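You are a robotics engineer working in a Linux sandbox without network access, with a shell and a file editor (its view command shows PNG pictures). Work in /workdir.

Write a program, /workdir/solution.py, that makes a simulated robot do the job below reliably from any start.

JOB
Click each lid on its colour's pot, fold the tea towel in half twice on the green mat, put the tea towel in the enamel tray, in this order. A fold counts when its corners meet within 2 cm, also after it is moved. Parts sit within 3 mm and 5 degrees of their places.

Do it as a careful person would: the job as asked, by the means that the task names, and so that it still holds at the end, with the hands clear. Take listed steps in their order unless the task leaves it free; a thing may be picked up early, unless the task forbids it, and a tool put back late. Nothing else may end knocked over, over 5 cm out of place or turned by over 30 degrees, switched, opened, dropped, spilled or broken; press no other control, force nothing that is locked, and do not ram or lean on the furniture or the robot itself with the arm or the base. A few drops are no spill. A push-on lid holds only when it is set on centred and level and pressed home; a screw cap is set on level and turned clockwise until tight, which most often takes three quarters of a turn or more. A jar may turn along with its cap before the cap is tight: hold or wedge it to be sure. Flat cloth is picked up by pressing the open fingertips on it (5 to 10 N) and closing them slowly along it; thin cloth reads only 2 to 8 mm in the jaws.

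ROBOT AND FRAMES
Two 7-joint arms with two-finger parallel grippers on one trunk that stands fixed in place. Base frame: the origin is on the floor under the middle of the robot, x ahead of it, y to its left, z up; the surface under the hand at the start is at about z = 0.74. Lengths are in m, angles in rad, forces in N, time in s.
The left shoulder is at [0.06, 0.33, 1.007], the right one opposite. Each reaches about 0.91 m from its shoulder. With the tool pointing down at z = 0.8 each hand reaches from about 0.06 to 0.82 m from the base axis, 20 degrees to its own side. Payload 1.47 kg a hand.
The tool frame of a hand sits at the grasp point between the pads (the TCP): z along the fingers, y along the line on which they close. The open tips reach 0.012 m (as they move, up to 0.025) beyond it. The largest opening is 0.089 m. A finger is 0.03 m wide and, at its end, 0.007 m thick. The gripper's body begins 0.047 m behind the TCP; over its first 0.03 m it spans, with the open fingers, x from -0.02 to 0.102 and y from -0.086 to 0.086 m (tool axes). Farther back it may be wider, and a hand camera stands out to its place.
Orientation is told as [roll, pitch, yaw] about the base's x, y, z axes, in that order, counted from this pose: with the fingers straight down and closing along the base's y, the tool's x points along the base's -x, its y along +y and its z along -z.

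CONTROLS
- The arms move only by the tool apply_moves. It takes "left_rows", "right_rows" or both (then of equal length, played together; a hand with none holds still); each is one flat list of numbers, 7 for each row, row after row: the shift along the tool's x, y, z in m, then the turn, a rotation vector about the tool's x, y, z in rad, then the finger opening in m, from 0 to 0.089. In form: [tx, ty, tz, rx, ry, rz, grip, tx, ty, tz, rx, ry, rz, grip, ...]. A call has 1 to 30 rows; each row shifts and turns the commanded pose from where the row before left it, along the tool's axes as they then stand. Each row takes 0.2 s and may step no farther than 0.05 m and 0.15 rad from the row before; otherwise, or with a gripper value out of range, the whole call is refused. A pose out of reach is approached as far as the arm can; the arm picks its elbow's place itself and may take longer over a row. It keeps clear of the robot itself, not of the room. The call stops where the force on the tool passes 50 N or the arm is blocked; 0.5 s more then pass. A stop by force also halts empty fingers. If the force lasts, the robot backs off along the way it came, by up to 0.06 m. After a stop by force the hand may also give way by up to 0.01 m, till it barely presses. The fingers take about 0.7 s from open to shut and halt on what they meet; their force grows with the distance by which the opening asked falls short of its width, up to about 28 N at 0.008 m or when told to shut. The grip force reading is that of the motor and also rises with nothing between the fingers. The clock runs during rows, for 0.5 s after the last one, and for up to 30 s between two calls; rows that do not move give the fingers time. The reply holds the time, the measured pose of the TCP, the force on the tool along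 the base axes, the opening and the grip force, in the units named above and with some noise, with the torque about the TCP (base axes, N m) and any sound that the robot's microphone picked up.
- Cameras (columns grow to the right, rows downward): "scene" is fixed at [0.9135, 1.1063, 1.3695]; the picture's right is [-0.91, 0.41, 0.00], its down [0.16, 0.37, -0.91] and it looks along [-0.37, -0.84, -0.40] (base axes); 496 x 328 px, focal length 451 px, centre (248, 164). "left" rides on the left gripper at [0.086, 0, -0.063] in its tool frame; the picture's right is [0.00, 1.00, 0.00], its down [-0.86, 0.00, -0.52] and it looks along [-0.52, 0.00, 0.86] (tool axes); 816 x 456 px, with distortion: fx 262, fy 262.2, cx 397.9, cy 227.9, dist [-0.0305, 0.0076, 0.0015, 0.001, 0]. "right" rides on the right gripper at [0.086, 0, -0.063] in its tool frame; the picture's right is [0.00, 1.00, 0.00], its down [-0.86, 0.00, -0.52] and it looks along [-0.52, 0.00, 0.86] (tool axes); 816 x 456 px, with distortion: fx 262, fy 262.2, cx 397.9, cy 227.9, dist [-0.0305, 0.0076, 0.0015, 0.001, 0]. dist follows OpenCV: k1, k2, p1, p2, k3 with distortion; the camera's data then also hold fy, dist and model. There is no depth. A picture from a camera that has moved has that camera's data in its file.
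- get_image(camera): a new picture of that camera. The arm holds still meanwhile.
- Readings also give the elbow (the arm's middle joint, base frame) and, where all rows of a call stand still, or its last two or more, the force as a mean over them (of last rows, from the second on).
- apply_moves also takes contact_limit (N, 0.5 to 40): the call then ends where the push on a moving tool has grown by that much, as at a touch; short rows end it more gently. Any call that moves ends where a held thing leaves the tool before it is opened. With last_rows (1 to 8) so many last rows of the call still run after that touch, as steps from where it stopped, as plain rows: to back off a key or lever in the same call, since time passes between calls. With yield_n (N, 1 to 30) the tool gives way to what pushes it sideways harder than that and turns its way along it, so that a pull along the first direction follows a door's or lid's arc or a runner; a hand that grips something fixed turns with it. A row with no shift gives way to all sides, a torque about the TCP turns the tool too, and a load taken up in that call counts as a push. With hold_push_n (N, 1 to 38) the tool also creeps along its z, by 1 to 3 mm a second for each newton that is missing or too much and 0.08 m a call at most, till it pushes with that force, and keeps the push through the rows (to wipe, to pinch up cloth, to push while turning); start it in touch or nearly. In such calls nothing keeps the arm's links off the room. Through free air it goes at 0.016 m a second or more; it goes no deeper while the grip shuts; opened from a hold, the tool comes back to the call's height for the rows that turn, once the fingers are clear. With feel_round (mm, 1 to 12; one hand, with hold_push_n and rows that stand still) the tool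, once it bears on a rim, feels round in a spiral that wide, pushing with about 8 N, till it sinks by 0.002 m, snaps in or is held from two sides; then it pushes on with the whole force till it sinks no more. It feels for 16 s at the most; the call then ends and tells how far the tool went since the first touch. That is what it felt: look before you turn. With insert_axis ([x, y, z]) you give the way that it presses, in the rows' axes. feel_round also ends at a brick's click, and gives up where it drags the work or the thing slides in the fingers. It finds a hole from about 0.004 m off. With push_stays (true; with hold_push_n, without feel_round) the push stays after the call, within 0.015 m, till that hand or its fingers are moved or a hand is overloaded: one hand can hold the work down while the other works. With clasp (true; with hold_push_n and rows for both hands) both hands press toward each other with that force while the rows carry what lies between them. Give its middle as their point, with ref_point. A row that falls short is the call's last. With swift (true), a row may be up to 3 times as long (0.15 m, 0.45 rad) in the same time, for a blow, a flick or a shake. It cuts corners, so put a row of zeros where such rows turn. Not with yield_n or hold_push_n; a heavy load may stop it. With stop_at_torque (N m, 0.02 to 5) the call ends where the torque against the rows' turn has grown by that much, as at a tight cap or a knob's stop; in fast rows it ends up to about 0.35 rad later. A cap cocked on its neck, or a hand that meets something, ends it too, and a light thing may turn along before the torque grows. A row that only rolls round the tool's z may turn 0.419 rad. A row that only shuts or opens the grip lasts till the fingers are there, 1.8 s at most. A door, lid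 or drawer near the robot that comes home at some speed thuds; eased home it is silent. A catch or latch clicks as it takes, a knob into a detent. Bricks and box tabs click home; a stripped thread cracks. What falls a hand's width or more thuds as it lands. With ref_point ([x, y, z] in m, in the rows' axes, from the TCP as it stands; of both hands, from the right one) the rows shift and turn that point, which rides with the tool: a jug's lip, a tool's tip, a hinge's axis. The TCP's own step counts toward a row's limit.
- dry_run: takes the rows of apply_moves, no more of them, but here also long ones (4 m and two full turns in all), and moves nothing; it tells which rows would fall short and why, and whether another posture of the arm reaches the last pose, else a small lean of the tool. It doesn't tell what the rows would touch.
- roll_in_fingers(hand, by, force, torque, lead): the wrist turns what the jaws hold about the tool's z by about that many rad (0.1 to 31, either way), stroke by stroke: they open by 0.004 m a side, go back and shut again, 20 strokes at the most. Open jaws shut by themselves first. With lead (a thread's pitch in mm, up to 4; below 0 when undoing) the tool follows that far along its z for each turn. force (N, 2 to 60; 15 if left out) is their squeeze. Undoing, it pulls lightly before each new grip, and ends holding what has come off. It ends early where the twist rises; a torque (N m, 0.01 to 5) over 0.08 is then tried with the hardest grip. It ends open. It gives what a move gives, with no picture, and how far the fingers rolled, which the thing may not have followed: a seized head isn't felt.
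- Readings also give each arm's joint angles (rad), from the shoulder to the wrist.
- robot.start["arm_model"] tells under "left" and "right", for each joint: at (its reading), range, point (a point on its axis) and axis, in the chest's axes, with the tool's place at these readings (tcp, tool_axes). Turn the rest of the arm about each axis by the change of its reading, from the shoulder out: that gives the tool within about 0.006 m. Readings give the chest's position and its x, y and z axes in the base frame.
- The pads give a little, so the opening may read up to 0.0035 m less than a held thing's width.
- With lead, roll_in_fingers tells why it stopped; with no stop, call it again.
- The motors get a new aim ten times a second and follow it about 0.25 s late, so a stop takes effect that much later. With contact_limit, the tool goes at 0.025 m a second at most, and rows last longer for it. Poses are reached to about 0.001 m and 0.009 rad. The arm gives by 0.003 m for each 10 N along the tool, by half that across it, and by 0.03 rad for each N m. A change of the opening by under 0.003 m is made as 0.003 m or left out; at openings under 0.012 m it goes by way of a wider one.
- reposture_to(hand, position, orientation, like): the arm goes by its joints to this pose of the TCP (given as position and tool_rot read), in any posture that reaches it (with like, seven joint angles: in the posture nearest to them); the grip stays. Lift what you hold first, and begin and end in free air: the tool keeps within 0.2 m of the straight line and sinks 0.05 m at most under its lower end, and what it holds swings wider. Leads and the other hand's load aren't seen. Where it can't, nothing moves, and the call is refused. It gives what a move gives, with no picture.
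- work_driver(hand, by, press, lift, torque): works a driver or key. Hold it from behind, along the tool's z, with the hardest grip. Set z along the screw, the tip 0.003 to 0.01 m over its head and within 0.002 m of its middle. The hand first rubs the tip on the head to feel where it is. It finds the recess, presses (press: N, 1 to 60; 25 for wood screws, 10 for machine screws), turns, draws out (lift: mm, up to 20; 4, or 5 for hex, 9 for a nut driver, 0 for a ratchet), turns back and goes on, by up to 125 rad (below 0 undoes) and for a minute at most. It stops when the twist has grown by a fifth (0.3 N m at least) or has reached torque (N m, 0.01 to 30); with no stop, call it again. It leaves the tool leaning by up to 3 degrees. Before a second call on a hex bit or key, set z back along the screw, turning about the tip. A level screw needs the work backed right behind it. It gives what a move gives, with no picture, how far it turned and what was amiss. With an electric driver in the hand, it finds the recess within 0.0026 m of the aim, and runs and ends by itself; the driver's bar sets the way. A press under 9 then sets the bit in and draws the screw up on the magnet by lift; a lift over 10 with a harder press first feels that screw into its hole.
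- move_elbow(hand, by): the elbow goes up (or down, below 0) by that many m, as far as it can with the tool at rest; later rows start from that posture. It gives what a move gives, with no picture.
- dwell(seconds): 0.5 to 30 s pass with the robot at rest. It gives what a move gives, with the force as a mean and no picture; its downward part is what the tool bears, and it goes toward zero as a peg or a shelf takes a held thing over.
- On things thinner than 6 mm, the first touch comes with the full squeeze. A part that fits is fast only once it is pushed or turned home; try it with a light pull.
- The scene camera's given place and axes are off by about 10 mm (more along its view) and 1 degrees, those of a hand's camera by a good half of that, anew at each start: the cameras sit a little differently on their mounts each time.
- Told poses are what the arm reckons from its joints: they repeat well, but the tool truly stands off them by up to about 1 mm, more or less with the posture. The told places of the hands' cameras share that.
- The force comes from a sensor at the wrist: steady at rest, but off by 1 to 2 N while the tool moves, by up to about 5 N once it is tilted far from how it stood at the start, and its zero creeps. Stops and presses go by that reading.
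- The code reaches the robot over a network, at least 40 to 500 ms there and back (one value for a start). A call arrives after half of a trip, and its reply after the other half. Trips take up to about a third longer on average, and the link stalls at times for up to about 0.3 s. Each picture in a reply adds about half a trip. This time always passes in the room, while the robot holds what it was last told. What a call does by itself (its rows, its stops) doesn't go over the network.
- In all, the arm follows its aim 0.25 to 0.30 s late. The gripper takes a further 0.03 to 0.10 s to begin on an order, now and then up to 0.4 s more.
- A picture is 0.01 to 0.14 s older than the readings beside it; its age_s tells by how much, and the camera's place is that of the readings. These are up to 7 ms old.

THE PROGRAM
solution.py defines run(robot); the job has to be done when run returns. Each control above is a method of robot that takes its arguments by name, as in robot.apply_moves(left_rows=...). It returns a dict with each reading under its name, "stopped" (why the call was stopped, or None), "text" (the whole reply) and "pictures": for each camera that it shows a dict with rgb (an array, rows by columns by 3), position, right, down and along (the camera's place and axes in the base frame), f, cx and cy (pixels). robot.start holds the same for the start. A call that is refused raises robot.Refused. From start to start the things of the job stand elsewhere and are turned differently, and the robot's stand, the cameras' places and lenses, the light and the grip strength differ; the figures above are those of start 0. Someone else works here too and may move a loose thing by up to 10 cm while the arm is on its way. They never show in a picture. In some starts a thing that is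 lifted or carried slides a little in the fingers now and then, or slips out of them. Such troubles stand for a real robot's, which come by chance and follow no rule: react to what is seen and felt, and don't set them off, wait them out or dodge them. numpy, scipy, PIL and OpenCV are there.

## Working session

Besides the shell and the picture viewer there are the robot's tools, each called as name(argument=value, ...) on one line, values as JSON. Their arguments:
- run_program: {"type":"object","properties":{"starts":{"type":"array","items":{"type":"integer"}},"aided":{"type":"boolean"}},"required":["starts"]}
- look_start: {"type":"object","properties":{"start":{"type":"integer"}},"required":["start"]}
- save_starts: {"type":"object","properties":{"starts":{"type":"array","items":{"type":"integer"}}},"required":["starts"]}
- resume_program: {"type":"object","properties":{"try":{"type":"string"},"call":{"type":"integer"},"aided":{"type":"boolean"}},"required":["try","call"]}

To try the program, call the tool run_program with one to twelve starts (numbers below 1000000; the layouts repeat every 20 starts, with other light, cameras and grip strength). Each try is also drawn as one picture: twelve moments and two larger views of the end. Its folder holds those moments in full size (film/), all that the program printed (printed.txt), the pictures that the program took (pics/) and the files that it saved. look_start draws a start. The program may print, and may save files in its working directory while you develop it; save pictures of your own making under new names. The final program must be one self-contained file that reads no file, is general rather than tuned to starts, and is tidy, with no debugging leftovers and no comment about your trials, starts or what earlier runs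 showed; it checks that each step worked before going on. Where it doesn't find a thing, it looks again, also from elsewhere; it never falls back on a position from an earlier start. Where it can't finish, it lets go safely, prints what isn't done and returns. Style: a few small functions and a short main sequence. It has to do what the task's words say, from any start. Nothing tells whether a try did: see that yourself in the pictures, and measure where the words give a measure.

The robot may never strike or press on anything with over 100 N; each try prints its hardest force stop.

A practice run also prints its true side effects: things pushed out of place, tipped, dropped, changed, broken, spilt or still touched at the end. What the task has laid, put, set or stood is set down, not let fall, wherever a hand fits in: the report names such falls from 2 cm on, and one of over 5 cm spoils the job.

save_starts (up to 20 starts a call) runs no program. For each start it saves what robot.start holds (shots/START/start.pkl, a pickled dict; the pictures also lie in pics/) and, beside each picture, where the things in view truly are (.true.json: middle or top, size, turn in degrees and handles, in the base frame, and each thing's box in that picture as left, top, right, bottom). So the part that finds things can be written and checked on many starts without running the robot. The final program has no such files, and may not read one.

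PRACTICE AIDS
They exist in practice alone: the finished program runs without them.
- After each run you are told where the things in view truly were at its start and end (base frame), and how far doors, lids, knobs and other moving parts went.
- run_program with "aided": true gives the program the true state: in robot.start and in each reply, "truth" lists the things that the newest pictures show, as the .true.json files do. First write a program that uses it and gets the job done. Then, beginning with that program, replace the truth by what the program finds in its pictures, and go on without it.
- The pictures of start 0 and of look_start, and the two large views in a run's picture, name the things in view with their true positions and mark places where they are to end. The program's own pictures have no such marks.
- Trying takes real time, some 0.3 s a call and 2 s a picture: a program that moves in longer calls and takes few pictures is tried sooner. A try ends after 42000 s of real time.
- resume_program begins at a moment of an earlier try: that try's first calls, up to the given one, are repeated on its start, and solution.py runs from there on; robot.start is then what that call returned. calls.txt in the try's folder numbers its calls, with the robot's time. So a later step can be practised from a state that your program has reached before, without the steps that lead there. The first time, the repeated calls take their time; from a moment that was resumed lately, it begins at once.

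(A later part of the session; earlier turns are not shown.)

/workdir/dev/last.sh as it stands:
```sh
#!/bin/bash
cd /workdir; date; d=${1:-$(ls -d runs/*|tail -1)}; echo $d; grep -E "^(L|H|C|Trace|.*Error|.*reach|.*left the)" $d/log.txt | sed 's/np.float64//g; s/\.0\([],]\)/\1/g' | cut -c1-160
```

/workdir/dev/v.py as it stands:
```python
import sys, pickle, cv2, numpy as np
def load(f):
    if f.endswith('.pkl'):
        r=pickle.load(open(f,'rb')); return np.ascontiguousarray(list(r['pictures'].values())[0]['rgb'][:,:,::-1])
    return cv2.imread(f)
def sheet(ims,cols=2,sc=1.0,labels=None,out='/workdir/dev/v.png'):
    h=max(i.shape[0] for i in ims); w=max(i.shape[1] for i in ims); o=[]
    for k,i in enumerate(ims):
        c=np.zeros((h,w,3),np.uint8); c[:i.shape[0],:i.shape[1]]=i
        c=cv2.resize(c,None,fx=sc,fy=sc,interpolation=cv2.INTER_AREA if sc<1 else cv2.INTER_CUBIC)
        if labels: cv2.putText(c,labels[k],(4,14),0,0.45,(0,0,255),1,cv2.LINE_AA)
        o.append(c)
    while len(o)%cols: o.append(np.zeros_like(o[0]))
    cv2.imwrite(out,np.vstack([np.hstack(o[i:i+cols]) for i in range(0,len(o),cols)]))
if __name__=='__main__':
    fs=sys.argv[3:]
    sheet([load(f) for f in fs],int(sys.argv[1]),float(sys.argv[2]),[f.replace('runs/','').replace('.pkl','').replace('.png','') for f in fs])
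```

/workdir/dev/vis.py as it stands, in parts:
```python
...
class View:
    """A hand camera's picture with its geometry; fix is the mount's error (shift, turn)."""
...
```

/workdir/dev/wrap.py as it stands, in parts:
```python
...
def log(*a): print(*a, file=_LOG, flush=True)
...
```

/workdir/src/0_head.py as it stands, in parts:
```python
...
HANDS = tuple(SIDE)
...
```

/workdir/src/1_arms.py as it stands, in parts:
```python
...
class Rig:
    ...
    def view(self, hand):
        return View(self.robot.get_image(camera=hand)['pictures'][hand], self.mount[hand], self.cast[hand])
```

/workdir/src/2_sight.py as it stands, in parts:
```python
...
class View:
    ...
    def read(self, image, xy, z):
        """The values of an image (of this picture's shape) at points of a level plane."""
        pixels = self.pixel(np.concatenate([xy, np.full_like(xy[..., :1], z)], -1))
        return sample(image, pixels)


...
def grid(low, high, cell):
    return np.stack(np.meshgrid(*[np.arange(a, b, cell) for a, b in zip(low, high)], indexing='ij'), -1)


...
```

```bash
cd /workdir && cat src/3_round_sight.py src/5_lids.py
```

```text
# ---------------------------------------------------------------- seeing the lids, the pots and the tray

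TINTS = {'wood': (0.21, -0.31), 'mat': MAT_TINT, 'plain': (0, 0),
         'pink': (0.35, 0.2), 'green': (-0.5, -0.47), 'red': (0.8, -0.03)}
COLOURS = 'red', 'green', 'pink', 'white', 'black'
Round = namedtuple('Round', 'radius height z')      # z: the usual height of its middle
LID, POT = Round(0.021, 0.016, 0.757), Round(0.0175, 0.026, 0.776)
PITCH = 0.056                                       # from pot to pot in the rack
TRAY_HALF, TRAY_FLOOR, TRAY_RIM = np.array([0.15, 0.1175]), 0.753, 0.774
RING = towards(np.arange(96) * PI / 48).T


def colour_masks(view):
    """For each of TINTS and COLOURS, the pixels that show it."""
    nearest = np.argmin([norm(view.tint - tint, axis=-1) for tint in TINTS.values()], 0)
    nearest[(view.light < 35) & (norm(view.tint, axis=-1) < 0.3)] = list(TINTS).index('plain')
    masks = {name: nearest == k for k, name in enumerate(TINTS)}
    return dict(masks, white=masks['plain'] & (view.light > 85), black=masks['plain'] & (view.light < 135))


def rims(pose, shape):
    """Points round both rims of a cylinder; its pose is [x, y, z, turn about x, turn about y]."""
    points = np.c_[np.r_[RING, RING] * shape.radius, np.repeat([0.5, -0.5], len(RING)) * shape.height]
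    return Rot.from_rotvec([*pose[3:], 0]).apply(points) + pose[:3]


def outline_reach(view, own, behind, points, span):
    """Directions in the picture, and how far along each the thing near these points reaches."""
    ways, pixels = RING[::2], view.pixel(points)
    edge = pixels[np.argmax(pixels @ ways.T, 0)]
    steps = np.arange(-span - 2.5, span + 2.6, 0.5)
    lines = edge[:, None] + steps[:, None] * ways[:, None]
    colours = sample(view.rgb, lines)
    change = norm(colours[:, 6:-4] - colours[:, 4:-6], axis=2)
    rating = change * sample(own, lines)[:, :-10] * sample(behind, lines)[:, 10:]
    best = rating.argmax(1)[:, None]
    weight = np.maximum(change - np.take_along_axis(change, best, 1) / 2, 0) * (abs(np.arange(change.shape[1]) - best) <= 3)
    reach = (edge * ways).sum(1) + weight @ steps[5:-5] / np.maximum(weight.sum(1), 1e-6)
    return ways[rating.max(1) > 5], reach[rating.max(1) > 5]


def fit_round(view, colour, shape, guess, spread):
    """The pose of a lid or pot near a guess, and the share of its outline that bears it out."""
    masks = colour_masks(view)
    own, behind = masks[colour], ~masks[colour] & ~masks['black']
    scaled = np.zeros(5)
    for span, scale in ((0.01, 2), (0.005, 1), (0.002, 0.5)):
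        span = np.ceil(span * view.lens[0, 0] / norm(view.place - guess[:3]))
        ways, reach = outline_reach(view, own, behind, rims(guess + scaled * spread, shape), span)

        def misfit(x):
            return (view.pixel(rims(guess + x * spread, shape)) @ ways.T).max(0) - reach

        scaled = least_squares(lambda x: np.r_[softened(misfit(x) / scale), x], scaled, max_nfev=20).x
    return guess + scaled * spread, np.sum(abs(misfit(scaled)) < 1) / 48


def spot_scores(plans, shape):
    """For each colour and cell, how well a round thing of this shape explains the plans of all views."""
    radius = norm(grid((-0.036, -0.036), (0.037, 0.037), CELL), axis=-1)
    inside, around = radius < shape.radius - 0.003, abs(radius - shape.radius - 0.01) < 0.004
    kernel = inside / inside.sum() - 1.3 * around / around.sum()
    return {colour: np.min([cv2.filter2D(plan[colour], -1, kernel) for plan in plans], 0) for colour in COLOURS}


def find_set(views, middle):
    """Where the pots and the loose lids are around this point, each as {colour: xy}."""
    cells = grid(middle - [0.2, 0.36], middle + [0.25, 0.36], CELL)
    masks = [colour_masks(view) for view in views]
    pots, lids = [spot_scores([{colour: view.read(mask[colour], cells, shape.z) for colour in COLOURS}
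                               for view, mask in zip(views, masks)], shape) for shape in (POT, LID)]
    any_pot = np.max(list(pots.values()), 0).clip(0)

    def rack(angle):
        slots = np.round(np.outer(np.arange(-2, 3), towards(angle)) * PITCH / CELL).astype(int)
        total = sum(np.roll(any_pot, -slot, (0, 1)) for slot in slots)
        return total.max(), (slots + np.unravel_index(total.argmax(), total.shape)) % total.shape

    score, slots = max(map(rack, np.arange(0, PI, 0.015)), key=lambda found: found[0])
    if score < 2:
        return {}, {}
    slots = tuple(slots.T)
    order = linear_sum_assignment([-pots[colour][slots] for colour in COLOURS])[1]
    loose = norm(cells[:, :, None] - cells[slots], axis=-1).min(-1) > 0.03
    lids = {colour: (score * loose).ravel() for colour, score in lids.items()}
    return (dict(zip(COLOURS, cells[slots][order])),
            {colour: cells.reshape(-1, 2)[score.argmax()] for colour, score in lids.items() if score.max() > 0.35})


def fit_rectangle(outline, half, guess):
    """[x, y, heading of its first axis] of the rectangle of this half size that an outline follows best."""
    def misfit(x):
        local = (outline - x[:2]) @ np.c_[towards(x[2]), across(towards(x[2]))]
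        return softened((abs(local) - half).max(1) / 0.002)

    return least_squares(misfit, guess, x_scale=0.003).x


def find_tray(view):
    """The middle of the tray and the direction of its length (leftward), or None."""
    cells = grid(view.place[:2] - 0.35, view.place[:2] + 0.35, CELL)
    white = opened(closed(view.read(colour_masks(view)['white'], cells, TRAY_RIM) > 0.5, 2), 8)
    for patch in cv2.findContours(white.astype(np.uint8), cv2.RETR_EXTERNAL, cv2.CHAIN_APPROX_NONE)[0]:
        outline = cells[patch[:, 0, 1], patch[:, 0, 0]]
        if abs(area(outline) / (4 * TRAY_HALF.prod()) - 1) < 0.15:
            x = fit_rectangle(outline, TRAY_HALF, np.r_[outline.mean(0), heading(long_axis(outline))])
            return x[:2], towards(x[2])
    return None
# ---------------------------------------------------------------- first look, and the lids

LID_YAW = 1.5 * PI      # the camera then looks along the table, away from the light
UNDER_TCP = 0.0172      # how far below the TCP the middle of a held lid is
SEATED = 0.789          # the middle of a lid that sits on its pot


def survey(rig):
    """Finds the mat and calibrates both hand cameras on it."""
    views = [(hand, View(rig.robot.start['pictures'][hand], np.zeros(6), 0)) for hand in HANDS]

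    def look(left, right):
        rig.go({'left': [left], 'right': [right]}, swift=True)
        views.extend((hand, rig.view(hand)) for hand in HANDS)

    look(at('left', (0.4, 0.33), 1.1, PI, np.array([0.2, 0])), at('right', (0.45, -0.22), 1.15, -PI, np.array([0.35, 0])))
    calibrate(rig, views)
    look(at('left', rig.mat + [-0.18, 0.39], 0.95, PI / 2), camera_over(rig.mat + [-0.1, -0.05], 0.47, -PI / 2))
    look(camera_over(rig.mat + [-0.03, 0.28], 0.45, PI), camera_over(rig.mat + [-0.05, -0.12], 0.45, -PI))
    look(at('left', rig.mat + [-0.18, 0.57], 0.95, 1.5 * PI), camera_over(rig.mat + [-0.1, -0.1], 0.4, -1.5 * PI))
    calibrate(rig, views)


def look_down(rig, xy, height, yaw=LID_YAW, tip=0.45):
    """The left camera's view from that high above a point."""
    clear = rig.nudged('left', z=max(0, 0.85 - rig.pose('left')[2]))
    rig.go({'left': [clear, camera_over(xy, height, yaw, tip)]}, swift=True)
    return rig.view('left')


def look_for_set(rig, wanted):
    """The pots and the loose lids; looks from elsewhere too while a wanted lid isn't found."""
    for shift in ((-0.15, 0.49), (-0.1, 0.42), (-0.05, 0.58), (0.05, 0.4)):
        middle = rig.mat + shift
        pots, lids = find_set([look_down(rig, middle + [0, y], 0.36) for y in (0.1, -0.05)], middle)
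        if pots and all(colour in lids for colour in wanted):
            break
    if not pots:
        raise Unfinished('the pots are not in sight')
    return pots, lids


def look_closely(rig, colour, shape, xy, yaw=LID_YAW):
    """The exact place of a lid or pot, seen from straight above; None if it is no longer there."""
    view = look_down(rig, xy, shape.z + 0.17 - TABLE, yaw, 0.25)
    pose, share = fit_round(view, colour, shape, np.r_[xy, shape.z, 0, 0], np.array([0.02, 0.02, 0.005, 0, 0]))
    return pose[:2] if share > 0.6 else None


def true_up(rig, pots):
    """Corrects the left camera's place by seeing one pot from opposite sides."""
    for colour in ('pink', 'red', 'green'):
        turned, usual = [look_closely(rig, colour, POT, pots[colour], yaw) for yaw in (LID_YAW - PI, LID_YAW)]
        if turned is not None and usual is not None:
            rig.mount['left'][:3] += rig.view('left').told_axes.T @ np.r_[turned - usual, 0] / 2
            return


def roomy_yaw(xy, lids, pots):
    """The yaw at which the open fingers round this lid keep clear of the other lids and the rack."""
    finger = grid((-0.015, 0.028), (0.016, 0.037), 0.005).reshape(-1, 2)

    def rating(yaw):
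        points = xy + np.r_[finger, -finger] @ [towards(yaw), across(towards(yaw))]
        room = [norm(points - place, axis=1).min() - radius
                for places, radius in ((lids, LID.radius), (pots, 0.036)) for place in places]
        return min(*room, 0.007) - 0.001 * abs(yaw - LID_YAW)

    return max(LID_YAW + np.arange(-12, 4) * 0.2, key=rating)


def touch_down(rig, xy, z, force):
    """Lowers the left hand toward z until it meets something; gives the height that it reached."""
    rig.go({'left': [at('left', xy, z, rig.pose('left')[3])]}, step=0.003, contact_limit=force)
    return rig.pose('left')[2]


def holds_lid(rig):
    return rig.grip['left'] < 2 * LID.radius and abs(rig.gap('left') - 0.043) < 0.005


def pick_lid(rig, colour, xy, yaw):
    """Picks up a lid; gives how far it sits from the TCP toward the yaw, or None unless it is held level."""
    rig.go({'left': [at('left', xy, z, yaw) for z in (0.83, 0.797)]}, grip=0.056)
    if touch_down(rig, xy, TABLE + 0.018, 3) > 0.778:
        return None
    rig.go({'left': [at('left', xy, rig.pose('left')[2] + 0.0025, yaw)]})
    rig.fingers(['left'], [0.048, 0.03])
    offset = (xy - rig.pose('left')[:2]) @ towards(yaw)
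    rig.go({'left': [at('left', xy, 0.81, yaw)]}, step=0.02)
    guess = np.r_[rig.pose('left')[:3] - [0, 0, UNDER_TCP], 0, 0]
    pose, share = fit_round(rig.view('left'), colour, LID, guess, np.array([0.004, 0.004, 0.003, 0.3, 0.3]))
    level = share > 0.25 and norm(pose[3:]) < 0.1 and norm((pose - guess)[:3]) < 0.007
    return offset if holds_lid(rig) and level and rig.gap('left') < 0.0434 else None


def carry_lid(rig, xy, yaw, pots):
    """Carries the lid there, no higher than the pots on its way require."""
    start = rig.pose('left')
    path = np.linspace(start, at('left', xy, 0.8, yaw), int(norm(start[:2] - xy) / 0.025) + 2)
    path[:, 2] = [0.828 if min(norm(pose[:2] - pot) for pot in pots) < 0.075 else 0.81 for pose in path]
    return rig.go({'left': list(path)}) and holds_lid(rig)


def release_lid(rig):
    rig.fingers(['left'], [0.056])
    rig.go({'left': [rig.nudged('left', z=0.03)]}, step=0.02)


def set_lid_down(rig, xy, pots):
    """Sets the lid down flat, to be picked up anew."""
    if carry_lid(rig, xy, LID_YAW, pots):
        touch_down(rig, xy, TABLE + 0.02, 6)
    release_lid(rig)


def seat_lid(rig, xy):
    """Lowers the lid on to its pot, feeling round if it meets the rim; tells whether it sits."""
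    rig.go({'left': [at('left', xy, 0.819, rig.pose('left')[3])]})
    if touch_down(rig, xy, SEATED + UNDER_TCP - 0.005, 4) > SEATED + UNDER_TCP + 0.003:
        rig.play({'left': [[0] * 6 + [rig.grip['left']]] * 3}, hold_push_n=10, feel_round=4)
    return abs(rig.pose('left')[2] - SEATED - UNDER_TCP) < 0.0035


def press_lid(rig, xy, snaps):
    """Presses on the lid with the fingertips until it clicks; tells whether it did."""
    for force in (20, 38):
        if rig.snaps == snaps:
            rig.fingers(['left'], [0.02])
            rig.go({'left': [at('left', xy, SEATED + 0.038, rig.pose('left')[3])]})
            rig.play({'left': [[0] * 6 + [0.02]] * 8}, hold_push_n=force)
    return rig.snaps > snaps


def fit_lid(rig, colour, pots, lids, flat_places):
    """One go at clicking a lid on its pot; one that isn't held level is set down flat instead."""
    pot = look_closely(rig, colour, POT, pots[colour])
    lid = None if pot is None else look_closely(rig, colour, LID, lids[colour])
    if lid is None:
        return False
    others = [place for other, place in lids.items() if other != colour]
    offset = pick_lid(rig, colour, lid, roomy_yaw(lid, others, pots.values()))
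    if offset is not None:
        flat_places.append(lid)
        yaw = LID_YAW + heading(long_axis(np.array(list(pots.values())))) - PI / 2
        aim, snaps = pot - offset * towards(yaw), rig.snaps
        if carry_lid(rig, aim, yaw, pots.values()) and (seat_lid(rig, aim) or rig.snaps > snaps):
            release_lid(rig)
            return press_lid(rig, pot, snaps)
    if holds_lid(rig):
        free = [place for place in flat_places if all(norm(place - other) > 0.055 for other in others)]
        set_lid_down(rig, min(free, key=lambda place: norm(place - rig.pose('left')[:2])), pots.values())
    else:
        release_lid(rig)
    return False


def click_lids(rig):
    """Clicks each lid on its pot, the ones near the middle of the rack first."""
    due, flat_places = set(COLOURS), [rig.mat + [-0.17, 0.26], rig.mat + [-0.05, 0.26]]
    pots, lids = look_for_set(rig, due)
    true_up(rig, pots)
    for _ in range(20):
        middle = np.mean(list(pots.values()), 0)
        colour = min(due & set(lids), key=lambda name: norm(lids[name] - middle), default=None)
        if colour and fit_lid(rig, colour, pots, lids, flat_places):
            due.remove(colour)
            del lids[colour]
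        else:
            pots, lids = look_for_set(rig, due)
        if not due:
            return
    raise Unfinished('not clicked on: the ' + ', '.join(sorted(due)) + ' lid')
```

```bash
cd /workdir && cat > dev/p0.py <<'EOF'
exec(open('/workdir/dev/l0.py').read())
import re
from v import sheet
def rig_of(rundir):
    L = open('/workdir/runs/%s/log.txt' % rundir).read(); x = np.array(re.findall(r'\nmat \[([^\]]*)\]', L)[-1].split(), float)
    m = re.findall(r"\ncast .*?\[(.*?)\].*?\[(.*?)\]", L)
    cast = dict(zip(HANDS, [np.array(c.split(','), float) for c in m[-1]])) if m else {'left': np.array([0.04, -0.02]), 'right': np.array([0.0, 0.0])}
    return {'left': x[:6], 'right': x[6:12]}, cast, x[12:14]
def shot(d, n, base=None):
    f = glob.glob('/workdir/runs/%s/shot%03d_*.pkl' % (d, n))[0]; h = f.split('_')[-1][:-4]
    r = pickle.load(open(f, 'rb')); mount, cast, mat = rig_of(base or d)
    T = [x for x in r.get('truth') or [] if x['name'] == 'tea towel']
    return View(r['pictures'][h], mount[h], cast[h]), (np.array(T[0]['own_corners']) if T else None)
def plan(view, centre, half, z, cell=0.0005, marks=()):
    cells = grid(np.array(centre) - half, np.array(centre) + half, cell)
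    im = view.read(view.rgb, cells, z)[::-1, ::-1, ::-1].clip(0, 255).astype(np.uint8).copy()
    for p, col in marks:
        i = (np.array(centre) + half - p[:2]) / cell
        cv2.circle(im, (int(round(i[1])), int(round(i[0]))), 2, col, -1)
    return im
COL = [(0, 0, 255), (255, 0, 0), (255, 255, 0), (255, 0, 255)]   # c0 red, c1 blue, c2 cyan, c3 magenta
EOF
cat > /tmp/a.py <<'EOF'
exec(open('/workdir/dev/p0.py').read())
ims=[];lab=[]
for d,n in [('062_start17',5),('062_start17',6),('062_start17',7),('062_start17',11),('062_start17',12),('062_start17',13),('062_start17',14),('053_start17',6)]:
    v,C=shot(d,n,'017_start17'); z=C[:,2].min()+0.002
    ims.append(plan(v,C[:,:2].mean(0)+[0.06,0.02],np.array([0.11,0.085]),z,0.0004,list(zip(C,COL)))); lab.append('%s %d'%(d[:3],n))
sheet(ims,4,1.0,lab)
EOF
cd dev && python3 /tmp/a.py
```

```text
(no output)
```

View /workdir/dev/v.png

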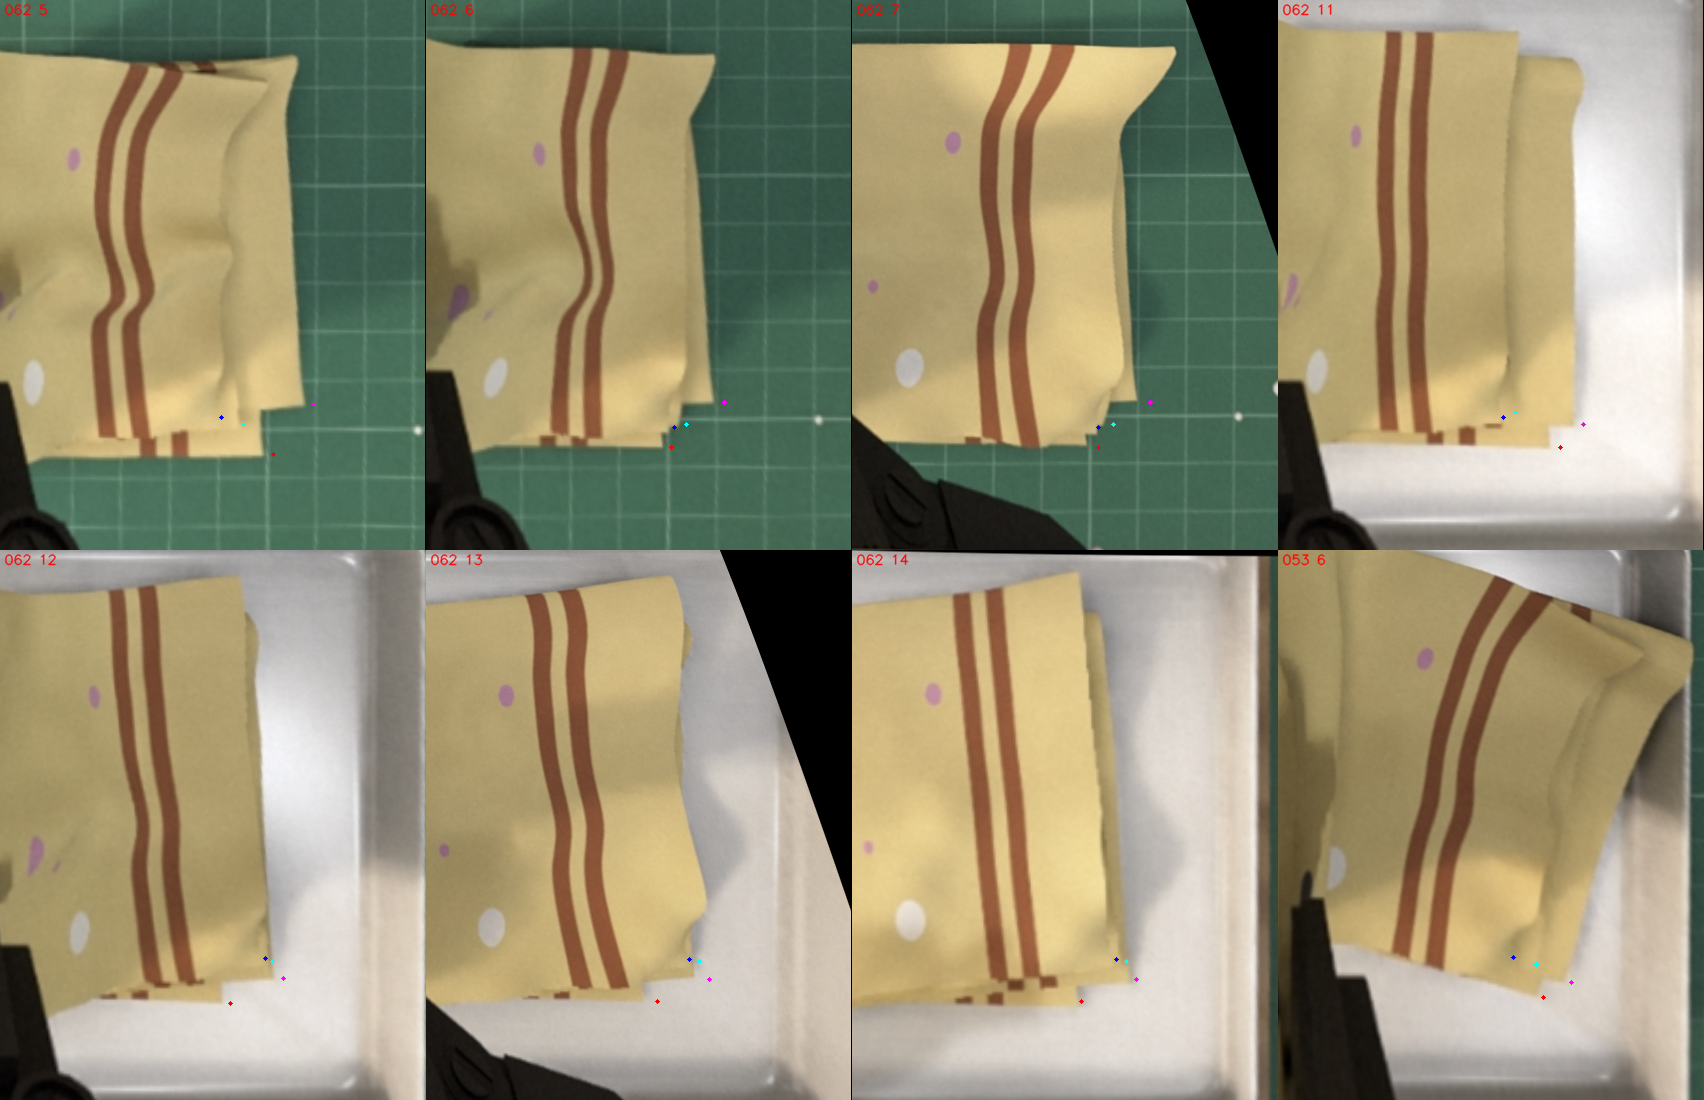

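```bash
cd /workdir && cat runs/062_start17/calls.txt | sed -n '68,112p' | cut -c1-100; ls runs/062_start17/film; cat > /tmp/a.py <<'EOF'
exec(open('/workdir/dev/p0.py').read())
ims=[];lab=[]
for d,n in [('062_start17',14),('053_start17',7),('044_start17',7),('045_start17',4)]:
    v,C=shot(d,n,'017_start17'); z=C[:,2].min()+0.002
    ims.append(plan(v,C[:,:2].mean(0)+[0.07,0.1],np.array([0.13,0.16]),z,0.0004,list(zip(C,COL)))); lab.append('%s %d'%(d[:3],n))
sheet(ims,2,1.0,lab)
EOF
cd dev && python3 /tmp/a.py
```

```text
68 168.9 s apply_moves
69 170.6 s apply_moves
70 172.2 s apply_moves
71 175.3 s apply_moves
72 179.6 s apply_moves
73 181.2 s apply_moves
74 187.3 s apply_moves
75 187.8 s get_image
76 189.9 s apply_moves
77 190.3 s get_image
78 192.7 s apply_moves
79 194.5 s apply_moves
80 198.1 s apply_moves
81 198.5 s get_image
82 200.3 s apply_moves
83 207.7 s apply_moves
84 208.2 s get_image
85 210.6 s apply_moves
86 212.0 s apply_moves
87 213.2 s apply_moves
88 216.8 s apply_moves
89 217.3 s get_image
90 220.2 s apply_moves
91 221.8 s apply_moves
92 224.9 s apply_moves
93 225.4 s get_image
94 227.8 s apply_moves
95 228.2 s get_image
96 231.3 s apply_moves
97 232.9 s apply_moves
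98 233.3 s get_image
99 234.8 s apply_moves
100 236.9 s apply_moves
101 237.4 s get_image
102 239.0 s apply_moves
103 239.5 s get_image
104 242.4 s apply_moves
105 243.9 s apply_moves
106 245.1 s apply_moves
107 248.9 s apply_moves
108 249.3 s get_image
109 252.1 s apply_moves
110 253.7 s apply_moves
111 257.0 s apply_moves
112 257.5 s get_image
00_0s.png
01_21s.png
02_32s.png
03_62s.png
04_80s.png
05_100s.png
06_114s.png
07_141s.png
08_171s.png
09_208s.png
10_233s.png
11_266s.png
```

View /workdir/dev/v.png

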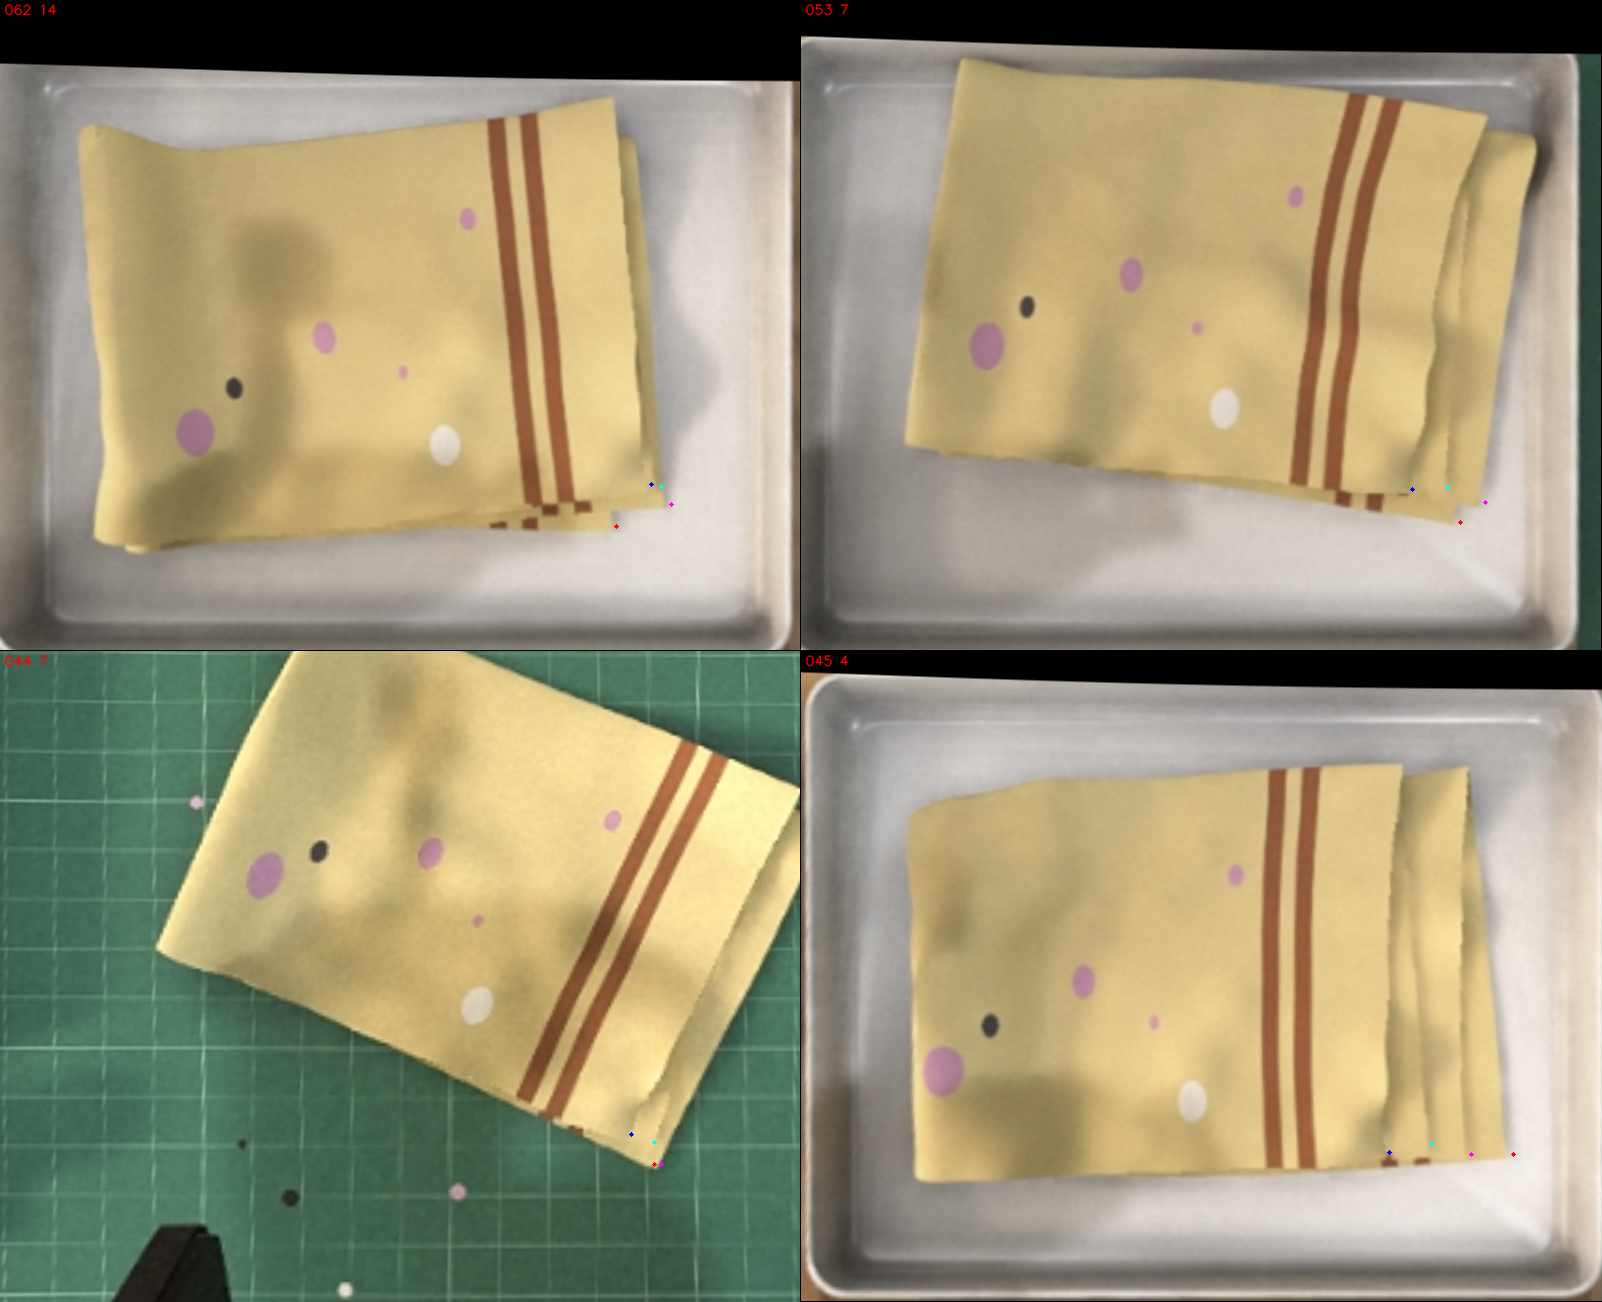

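```bash
cd /workdir && for n in 053 054 055 057; do echo "== $n"; awk '/^def run\(robot\)/{c++} c==1' runs/${n}_start17/solution.py | sed '/^TRACE/,$d' | cut -c1-260 | head -16; done; grep '#' runs/053_start17/log.txt | cut -c1-150 | head -14; for n in 054 055; do dev/last.sh runs/${n}_start17 | sed 's/ c0.*//' | cut -c1-130 | head -8; done
```

```text
== 053
def run(robot):
    rig = boot(robot, '017_start17'); v = variant(2)
    tray = np.array([0.5, 0.27]); Y = np.array([0, 1.0]); Z = np.zeros(2); T = TABLE + 0.013
    view = rig.view('right'); outline = towel_outline(view, rig.mat, MAT_HALF + 0.1, TABLE + 0.027, rig.mat)
    end, fold = middle_line(outline); d = unit(fold - end); log(v, end, fold, d); lengths(rig, 'start', d)
    park(rig, 'right'); yaw = heading(d) + PI / 2; lean = -0.42 * d; a = tool_axes(yaw, lean)[:, 2]
    K = np.r_[fold + 0.02 * across(d), TABLE + 0.029]
    rig.go({'left': [tips_at(K - 0.04 * a, yaw, lean)]}, grip=0.03, swift=True); rig.view('left')
    rig.go({'left': [tips_at(K + 0.021 * a, yaw, lean)]}, step=0.015); lengths(rig, 'down', d); rig.view('left')
    rig.fingers(['left'], [0.022, 0.014, 0.006]); lengths(rig, 'shut', d); rig.view('left'); p = K[:2]
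    rig.go({'left': [at('left', p - 0.02 * d, TABLE + 0.07, yaw, 0.7 * lean)] + [at('left', p - b * d, TABLE + h, yaw, Z) for b, h in ((0.12, 0.17), (0.17, 0.28))]}, step=0.04); hung(rig, 'hang', d); rig.view('left')
    Y0 = tray + [0.012, -0.1]
    rig.go({'left': [at('left', Y0 - 0.05 * Y, T + 0.27, PI, Z)]}, step=0.04); wait(rig, 'left', 2); L = hung(rig, 'over', Y)
    if L.max() > 0.26: return
    k = L[0] - 0.224
    def path(*steps, step):
== 054
def run(robot):
    rig = boot(robot, '017_start17'); v = variant(2)
    tray = np.array([0.5, 0.27]); Y = np.array([0, 1.0]); Z = np.zeros(2); T = TABLE + 0.013
    fold, d = np.array([0.5073, -0.0232]), np.array([0.3953, 0.91855])
    park(rig, 'right'); yaw = heading(d) + PI / 2; lean = -0.42 * d; a = tool_axes(yaw, lean)[:, 2]
    K = np.r_[fold + 0.002 * across(d), TABLE + 0.029]
    rig.go({'left': [tips_at(K - 0.04 * a, yaw, lean)]}, grip=0.03, swift=True)
    rig.go({'left': [tips_at(K + 0.021 * a, yaw, lean)]}, step=0.015)
    rig.fingers(['left'], [0.016, 0.004]); lengths(rig, 'shut', d); p = K[:2]
    rig.go({'left': [at('left', p - 0.02 * d, TABLE + 0.07, yaw, 0.7 * lean)] + [at('left', p - b * d, TABLE + h, yaw, Z) for b, h in ((0.12, 0.17), (0.15, 0.28))]}, step=0.04)
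    Y0 = tray + [0.0, -0.09]
    def path(*steps, step):
        rig.go({'left': [at('left', Y0 + s * Y, T + h, PI, Z) for s, h in steps]}, step=step)
    for n, (dh, back, finish) in enumerate(((0.014, 0.03, 1), (0.014, 0.042, 0), (0.02, 0.03, 0), (0.008, 0.02, 0), (0.014, 0.03, 0), (0.008, 0.03, 0), (0.014, 0.036, 1))):
        log('== landing', dh, back)
        path((-0.05, 0.262), step=0.04); wait(rig, 'left', 2); L = hung(rig, 'over', Y); B = L[:2].max()
== 055
def run(robot):
    rig = boot(robot, '017_start17'); v = variant(2)
    tray = np.array([0.5, 0.27]); Y = np.array([0, 1.0]); Z = np.zeros(2); T = TABLE + 0.013
    fold, d = np.array([0.5073, -0.0232]), np.array([0.3953, 0.91855])
    park(rig, 'right'); yaw = heading(d) + PI / 2; lean = -0.42 * d; a = tool_axes(yaw, lean)[:, 2]
    K = np.r_[fold + 0.014 * across(d), TABLE + 0.029]
    rig.go({'left': [tips_at(K - 0.04 * a, yaw, lean)]}, grip=0.03, swift=True)
    rig.go({'left': [tips_at(K + 0.021 * a, yaw, lean)]}, step=0.015)
    rig.fingers(['left'], [0.016, 0.006]); lengths(rig, 'shut', d); p = K[:2]
    rig.go({'left': [at('left', p - 0.02 * d, TABLE + 0.07, yaw, 0.7 * lean)] + [at('left', p - b * d, TABLE + h, yaw, Z) for b, h in ((0.12, 0.17), (0.15, 0.28))]}, step=0.04)
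    Y0 = tray + [-0.014, -0.09]
    def path(*steps, step):
        rig.go({'left': [at('left', Y0 + s * Y, T + h, PI, Z) for s, h in steps]}, step=step)
    for n, (dh, back, finish) in enumerate(((0.014, 0.03, 1), (0.014, 0.042, 0), (0.02, 0.03, 0), (0.008, 0.02, 0), (0.014, 0.03, 0), (0.008, 0.03, 0), (0.014, 0.036, 1))):
        log('== landing', dh, back)
        path((-0.05, 0.262), step=0.04); wait(rig, 'left', 2); L = hung(rig, 'over', Y); B = L[:2].max()
== 057
def run(robot):
    rig = boot(robot, '017_start17'); v = variant(2)
    tray = np.array([0.5, 0.27]); Y = np.array([0, 1.0]); Z = np.zeros(2); T = TABLE + 0.013
    fold, d = np.array([0.5073, -0.0232]), np.array([0.3953, 0.91855])
    park(rig, 'right'); yaw = heading(d) + PI / 2; lean = -0.42 * d; a = tool_axes(yaw, lean)[:, 2]
    K = np.r_[fold + 0.01 * across(d), TABLE + 0.029]
    rig.go({'left': [tips_at(K - 0.04 * a, yaw, lean)]}, grip=0.03, swift=True)
    rig.go({'left': [tips_at(K + 0.019 * a, yaw, lean)]}, step=0.015)
    poses = [rig.pose('left')] + [tips_at(K - 0.003 * np.r_[d, 0] + depth * tool_axes(yaw, -l * d)[:, 2], yaw, -l * d) for l, depth in ((0.36, 0.02), (0.3, 0.021), (0.24, 0.0225), (0.18, 0.024), (0.12, 0.025), (0.06, 0.026), (0.06, 0.026))]
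    gaps = [0.026, 0.026, 0.02, 0.02, 0.014, 0.014, 0.014]
    rig.play({'left': [row(p, q, g) for p, q, g in zip(poses, poses[1:], gaps)]}); lengths(rig, 'narrow', d); rig.view('left')
    rig.fingers(['left'], [0.004]); lengths(rig, 'shut', d); rig.view('left'); p = K[:2]
    rig.go({'left': [at('left', p - 0.02 * d, TABLE + 0.075, yaw, Z)]}, step=0.03)
    rig.fingers(['left'], [0]); lengths(rig, 'squeezed', d); rig.view('left')
    rig.go({'left': [at('left', p - b * d, TABLE + h, yaw, Z) for b, h in ((0.12, 0.17), (0.15, 0.28))]}, step=0.04)
    Y0 = tray + [-0.01, -0.09]
  #1 shot001_right [[0.352, -0.181, 0.741], [0.364, -0.172, 0.745], [0.361, -0.181, 0.744], [0.352, -0.184, 0.742]] open 0.26 d [3, 9, 15, 9, 9, 17]
  #2 t=224.6 real 6 r [0.3502, -0.4693, 1.0515] [-0.0, 0.01, -3.14] F[0.3, 0.1, 0.2] gap 0.0888 0.0   D[3, 9, 15, 9, 9, 17] Z[1, 5, 4, 2]
  #3 t=226.6 real 6 l [0.4994, 0.0091, 0.8264] [0.42, -0.0, 2.74] F[0.0, 0.5, -0.2] gap 0.0300 0.1   D[3, 9, 15, 9, 9, 17] Z[1, 5, 4, 2]
  #4 shot002_left [[0.352, -0.181, 0.741], [0.364, -0.172, 0.745], [0.361, -0.181, 0.744], [0.352, -0.184, 0.742]] open 0.26 d [3, 9, 15, 9, 9, 17]
  #5 t=229.2 real 12 l [0.4904, -0.0133, 0.7725] [0.42, 0.0, 2.74] F[0.0, 0.7, 0.2] gap 0.0300 0.0   D[3, 9, 15, 9, 9, 17] Z[1, 5, 4, 2]
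  #6 shot003_left [[0.352, -0.181, 0.741], [0.364, -0.172, 0.745], [0.361, -0.181, 0.744], [0.352, -0.184, 0.742]] open 0.26 d [3, 9, 15, 9, 9, 17]
  #7 t=236.7 real 81 l [0.4903, -0.0134, 0.7727] [0.42, 0.0, 2.74] F[0.0, 0.4, 0.5] gap 0.0048 1.9   D[3, 20, 29, 13, 12, 32] Z[1, 5, 4, 2]
  #8 shot004_left [[0.352, -0.181, 0.741], [0.368, -0.156, 0.745], [0.363, -0.176, 0.744], [0.352, -0.184, 0.742]] open 0.26 d [3, 20, 29, 13, 12, 32]
  #9 t=240.4 real 29 l [0.4209, -0.1721, 1.0195] [-0.0, -0.0, 2.74] F[-0.2, -0.2, -0.4] gap 0.0043 1.0   D[2, 19, 36, 18, 17, 37] Z[52, 82, 64, 50]
  #10 shot005_left [[0.35, -0.144, 0.79], [0.365, -0.161, 0.821], [0.361, -0.155, 0.803], [0.35, -0.146, 0.788]] open 0.06 d [2, 19, 38, 20, 20, 39]
  #11 t=243.7 real 26 l [0.5118, 0.1195, 1.0228] [0.01, 0.0, 3.14] F[0.0, -0.4, -0.3] gap 0.0043 0.2   D[9, 19, 47, 27, 29, 45] Z[57, 87, 70, 52]
  #12 t=245.2 real 13 l [0.5127, 0.1198, 1.0227] [0.0, 0.0, -3.14] F[0.1, -0.2, -0.3] gap 0.0043 0.9   D[8, 19, 50, 32, 36, 48] Z[53, 85, 67, 49]
  #13 t=248.2 real 33 l [0.511, 0.1992, 0.9676] [-0.0, 0.0, -3.14] F[0.0, -0.4, 0.0] gap 0.0043 1.0   D[11, 17, 29, 17, 15, 32] Z[14, 33, 19, 14]
  #14 t=249.8 real 17 l [0.5116, 0.1825, 0.9469] [-0.0, 0.0, 3.14] F[0.0, 0.0, -0.2] gap 0.0043 0.5   D[12, 16, 29, 16, 14, 32] Z[14, 19, 17, 14]
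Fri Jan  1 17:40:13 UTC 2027
runs/054_start17
L shut along [0, 3, -9, -22] side [0, -1, -8, -7] z [1, 2, 4, 6] max 25 top 0.771
  #5 t=238.7 real 26 l [0.4588, -0.1325, 0.9108] [-0, 0, 2.74] F[0.2, -0.3, -0.1] gap 0.0032 0.2  stopped in row 6 (left hand): th
H over below [274, 273, 271, 269] ahead [-311, -313, -306, -293] side [148, 148, 134, 132] max 25
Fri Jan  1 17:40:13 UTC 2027
runs/055_start17
L shut along [0, 3, -8, -21] side [0, -1, -8, -6] z [1, 2, 4, 6] max 24 top 0.77
H over below [275, 274, 272, 270] ahead [-310, -314, -308, -294] side [134, 134, 124, 120] max 24
```

```bash
cd /workdir && for n in 056 057 058; do dev/last.sh runs/${n}_start17 | tail -n +2 | sed 's/ c0.*//' | cut -c1-135 | head -16; done; grep '#' runs/057_start17/log.txt | grep -v shot | cut -c1-130 | head -9;  awk '/^def run\(robot\)/{c++} c==1' runs/058_start17/solution.py | sed '/^TRACE/,$d' | cut -c1-240 | head -14
```

```text
runs/056_start17
Traceback (most recent call last):
ValueError: operands could not be broadcast together with shapes (3,) (2,) 
runs/057_start17
L narrow along [0, 2, -8, -22] side [0, -1, -9, -7] z [1, 2, 4, 6] max 25 top 0.769
L shut along [0, 2, -9, -28] side [0, -1, -9, -7] z [1, 2, 4, 5] max 30 top 0.772
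L squeezed along [0, 2, -10, -28] side [0, -2, -10, -7] z [1, 2, 4, 5] max 30 top 0.81
H over below [236, 251, 220, 199] ahead [21, -12, -1, -4] side [56, 46, 53, 51] max 52
H trail below [225, 235, 215, 195] ahead [62, 2, 31, 29] side [60, 50, 55, 53] max 61
H touch below [178, 188, 188, 188] ahead [53, -30, -11, -37] side [56, 36, 56, 59] max 90
L mid along [0, 91, 72, 115] side [0, -26, -5, 1] z [14, 14, 14, 14] max 115 top 0.856
H mid below [103, 103, 103, 103] ahead [-23, -114, -95, -138] side [63, 37, 58, 64] max 115
L land along [0, 105, 84, 102] side [0, -19, 1, 4] z [14, 14, 14, 21] max 106 top 0.794
H land below [41, 41, 41, 34] ahead [-56, -161, -140, -158] side [56, 37, 57, 60] max 106
H over below [232, 249, 217, 198] ahead [13, -1, 1, -10] side [68, 49, 56, 52] max 51
H trail below [234, 234, 219, 198] ahead [20, -31, -0, -6] side [57, 50, 48, 49] max 51
H touch below [188, 188, 186, 188] ahead [64, -32, 2, -28] side [44, 38, 51, 55] max 96
L mid along [0, 107, 78, 119] side [0, -3, 17, 21] z [19, 14, 15, 14] max 120 top 0.856
H mid below [98, 103, 102, 103] ahead [-11, -118, -89, -130] side [40, 37, 57, 61] max 120
runs/058_start17
L start along [0, 3, -4, -13] side [0, -1, -8, -7] z [1, 2, 4, 5] max 17 top 0.77
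L swept along [0, 3, -3, -13] side [0, -1, -10, -7] z [1, 2, 4, 5] max 17 top 0.77
L shut along [0, 3, -3, -13] side [0, -1, -9, -7] z [1, 2, 4, 5] max 17 top 0.77
L turned along [0, 0, 257, 247] side [0, 3, -6, -9] z [1, 2, 1, 2] max 257 top 0.794
L way0 along [0, 2, 201, 191] side [0, 2, -198, -194] z [1, 2, 1, 2] max 282 top 0.82
L way1 along [0, 2, 178, 169] side [0, 2, -215, -216] z [1, 2, 1, 4] max 279 top 0.819
L way2 along [0, 2, 172, 163] side [0, 1, -216, -218] z [1, 2, 14, 16] max 276 top 0.806
L way3 along [0, 2, 172, 164] side [0, 1, -208, -210] z [1, 2, 14, 16] max 270 top 0.784
L stroked along [0, 2, 174, 166] side [0, 1, -202, -204] z [1, 2, 14, 16] max 266 top 0.784
L off along [0, 2, 174, 166] side [0, 1, -203, -206] z [1, 2, 14, 16] max 267 top 0.783
  #1 t=223.9 real 5 r [0.3501, -0.4692, 1.0514] [-0.01, 0.01, -3.14] F[-0.4, 0.1, 0.2] gap 0.0888 0.1   D[3, 9, 15, 9, 9, 17] Z[1,
  #2 t=225.7 real 6 l [0.5114, 0.0057, 0.8271] [0.42, -0.0, 2.74] F[0.9, 0.5, 0.7] gap 0.0300 0.0   D[3, 9, 15, 9, 9, 17] Z[1, 5, 
  #3 t=228.3 real 18 l [0.4968, -0.0177, 0.7738] [0.42, 0.0, 2.74] F[-0.1, 0.3, 0.2] gap 0.0300 0.1   D[3, 9, 15, 9, 9, 17] Z[1, 5
  #4 t=230.6 real 31 l [0.4971, -0.0242, 0.7701] [0.06, 0.01, 2.73] F[-1.2, -0.6, 5.0] gap 0.0108 3.3   D[2, 14, 23, 12, 12, 25] Z
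  #6 t=232.7 real 18 l [0.498, -0.0237, 0.7707] [0.06, 0.01, 2.74] F[-0.7, -0.7, 5.8] gap 0.0040 5.7   D[2, 18, 28, 14, 13, 30] Z[
  #8 t=234.8 real 20 l [0.4895, -0.0349, 0.8107] [-0.01, -0.0, 2.74] F[0.3, 0.0, -0.1] gap 0.0036 4.5   D[3, 18, 28, 14, 14, 30] Z
  #9 t=240.8 real 56 l [0.4895, -0.0354, 0.811] [-0.0, -0.0, 2.74] F[-0.1, -0.3, -0.3] gap 0.0036 4.7   D[3, 18, 28, 14, 14, 30] Z
  #11 t=243.9 real 19 l [0.44, -0.1569, 1.0198] [0.0, -0.0, 2.74] F[0.3, -0.1, -0.7] gap 0.0036 4.5   D[29, 20, 42, 33, 27, 53] Z[
  #12 t=246.5 real 21 l [0.4889, 0.1293, 1.0156] [0.0, 0.0, -3.14] F[-0.1, 0.0, -0.3] gap 0.0036 4.4   D[62, 21, 49, 35, 39, 53] Z
def run(robot):
    rig = boot(robot, '017_start17'); v = variant(2)
    tray = np.array([0.5, 0.27]); Y = np.array([0, 1.0]); Z = np.zeros(2); T = TABLE + 0.013
    view = rig.view('right'); outline = towel_outline(view, rig.mat, MAT_HALF + 0.1, TABLE + 0.006, rig.mat)
    end, d = np.array([0.4256, -0.213]), np.array([0.3953, 0.91855]); out = -across(d)
    edge = exit_point(outline, end + 0.085 * d, out); log('edge', edge); lengths(rig, 'start', d)
    park(rig, 'right'); turn = PI / 2 - heading(out)
    O, depth = 0.076, 0.068
    yaw = yaw_closing_along('left', heading(out), edge, turn)
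    come_down(rig, {'left': touching('left', edge + (O / 2 - depth) * out, TABLE + 0.032, yaw)}, O); rig.view('left')
    sweep(rig, 'left', out, [O] * 4 + list(np.linspace(O, 0.018, 12)[1:]) + [0.018], 7); lengths(rig, 'swept', d); rig.view('left')
    rig.go({'left': [rig.pose('left') + [0, 0, 0.003, 0, 0, 0]]})
    rig.fingers(['left'], [0.006]); lengths(rig, 'shut', d); rig.view('left')
    if not 0.0065 < rig.gap('left') < 0.0125: return
```

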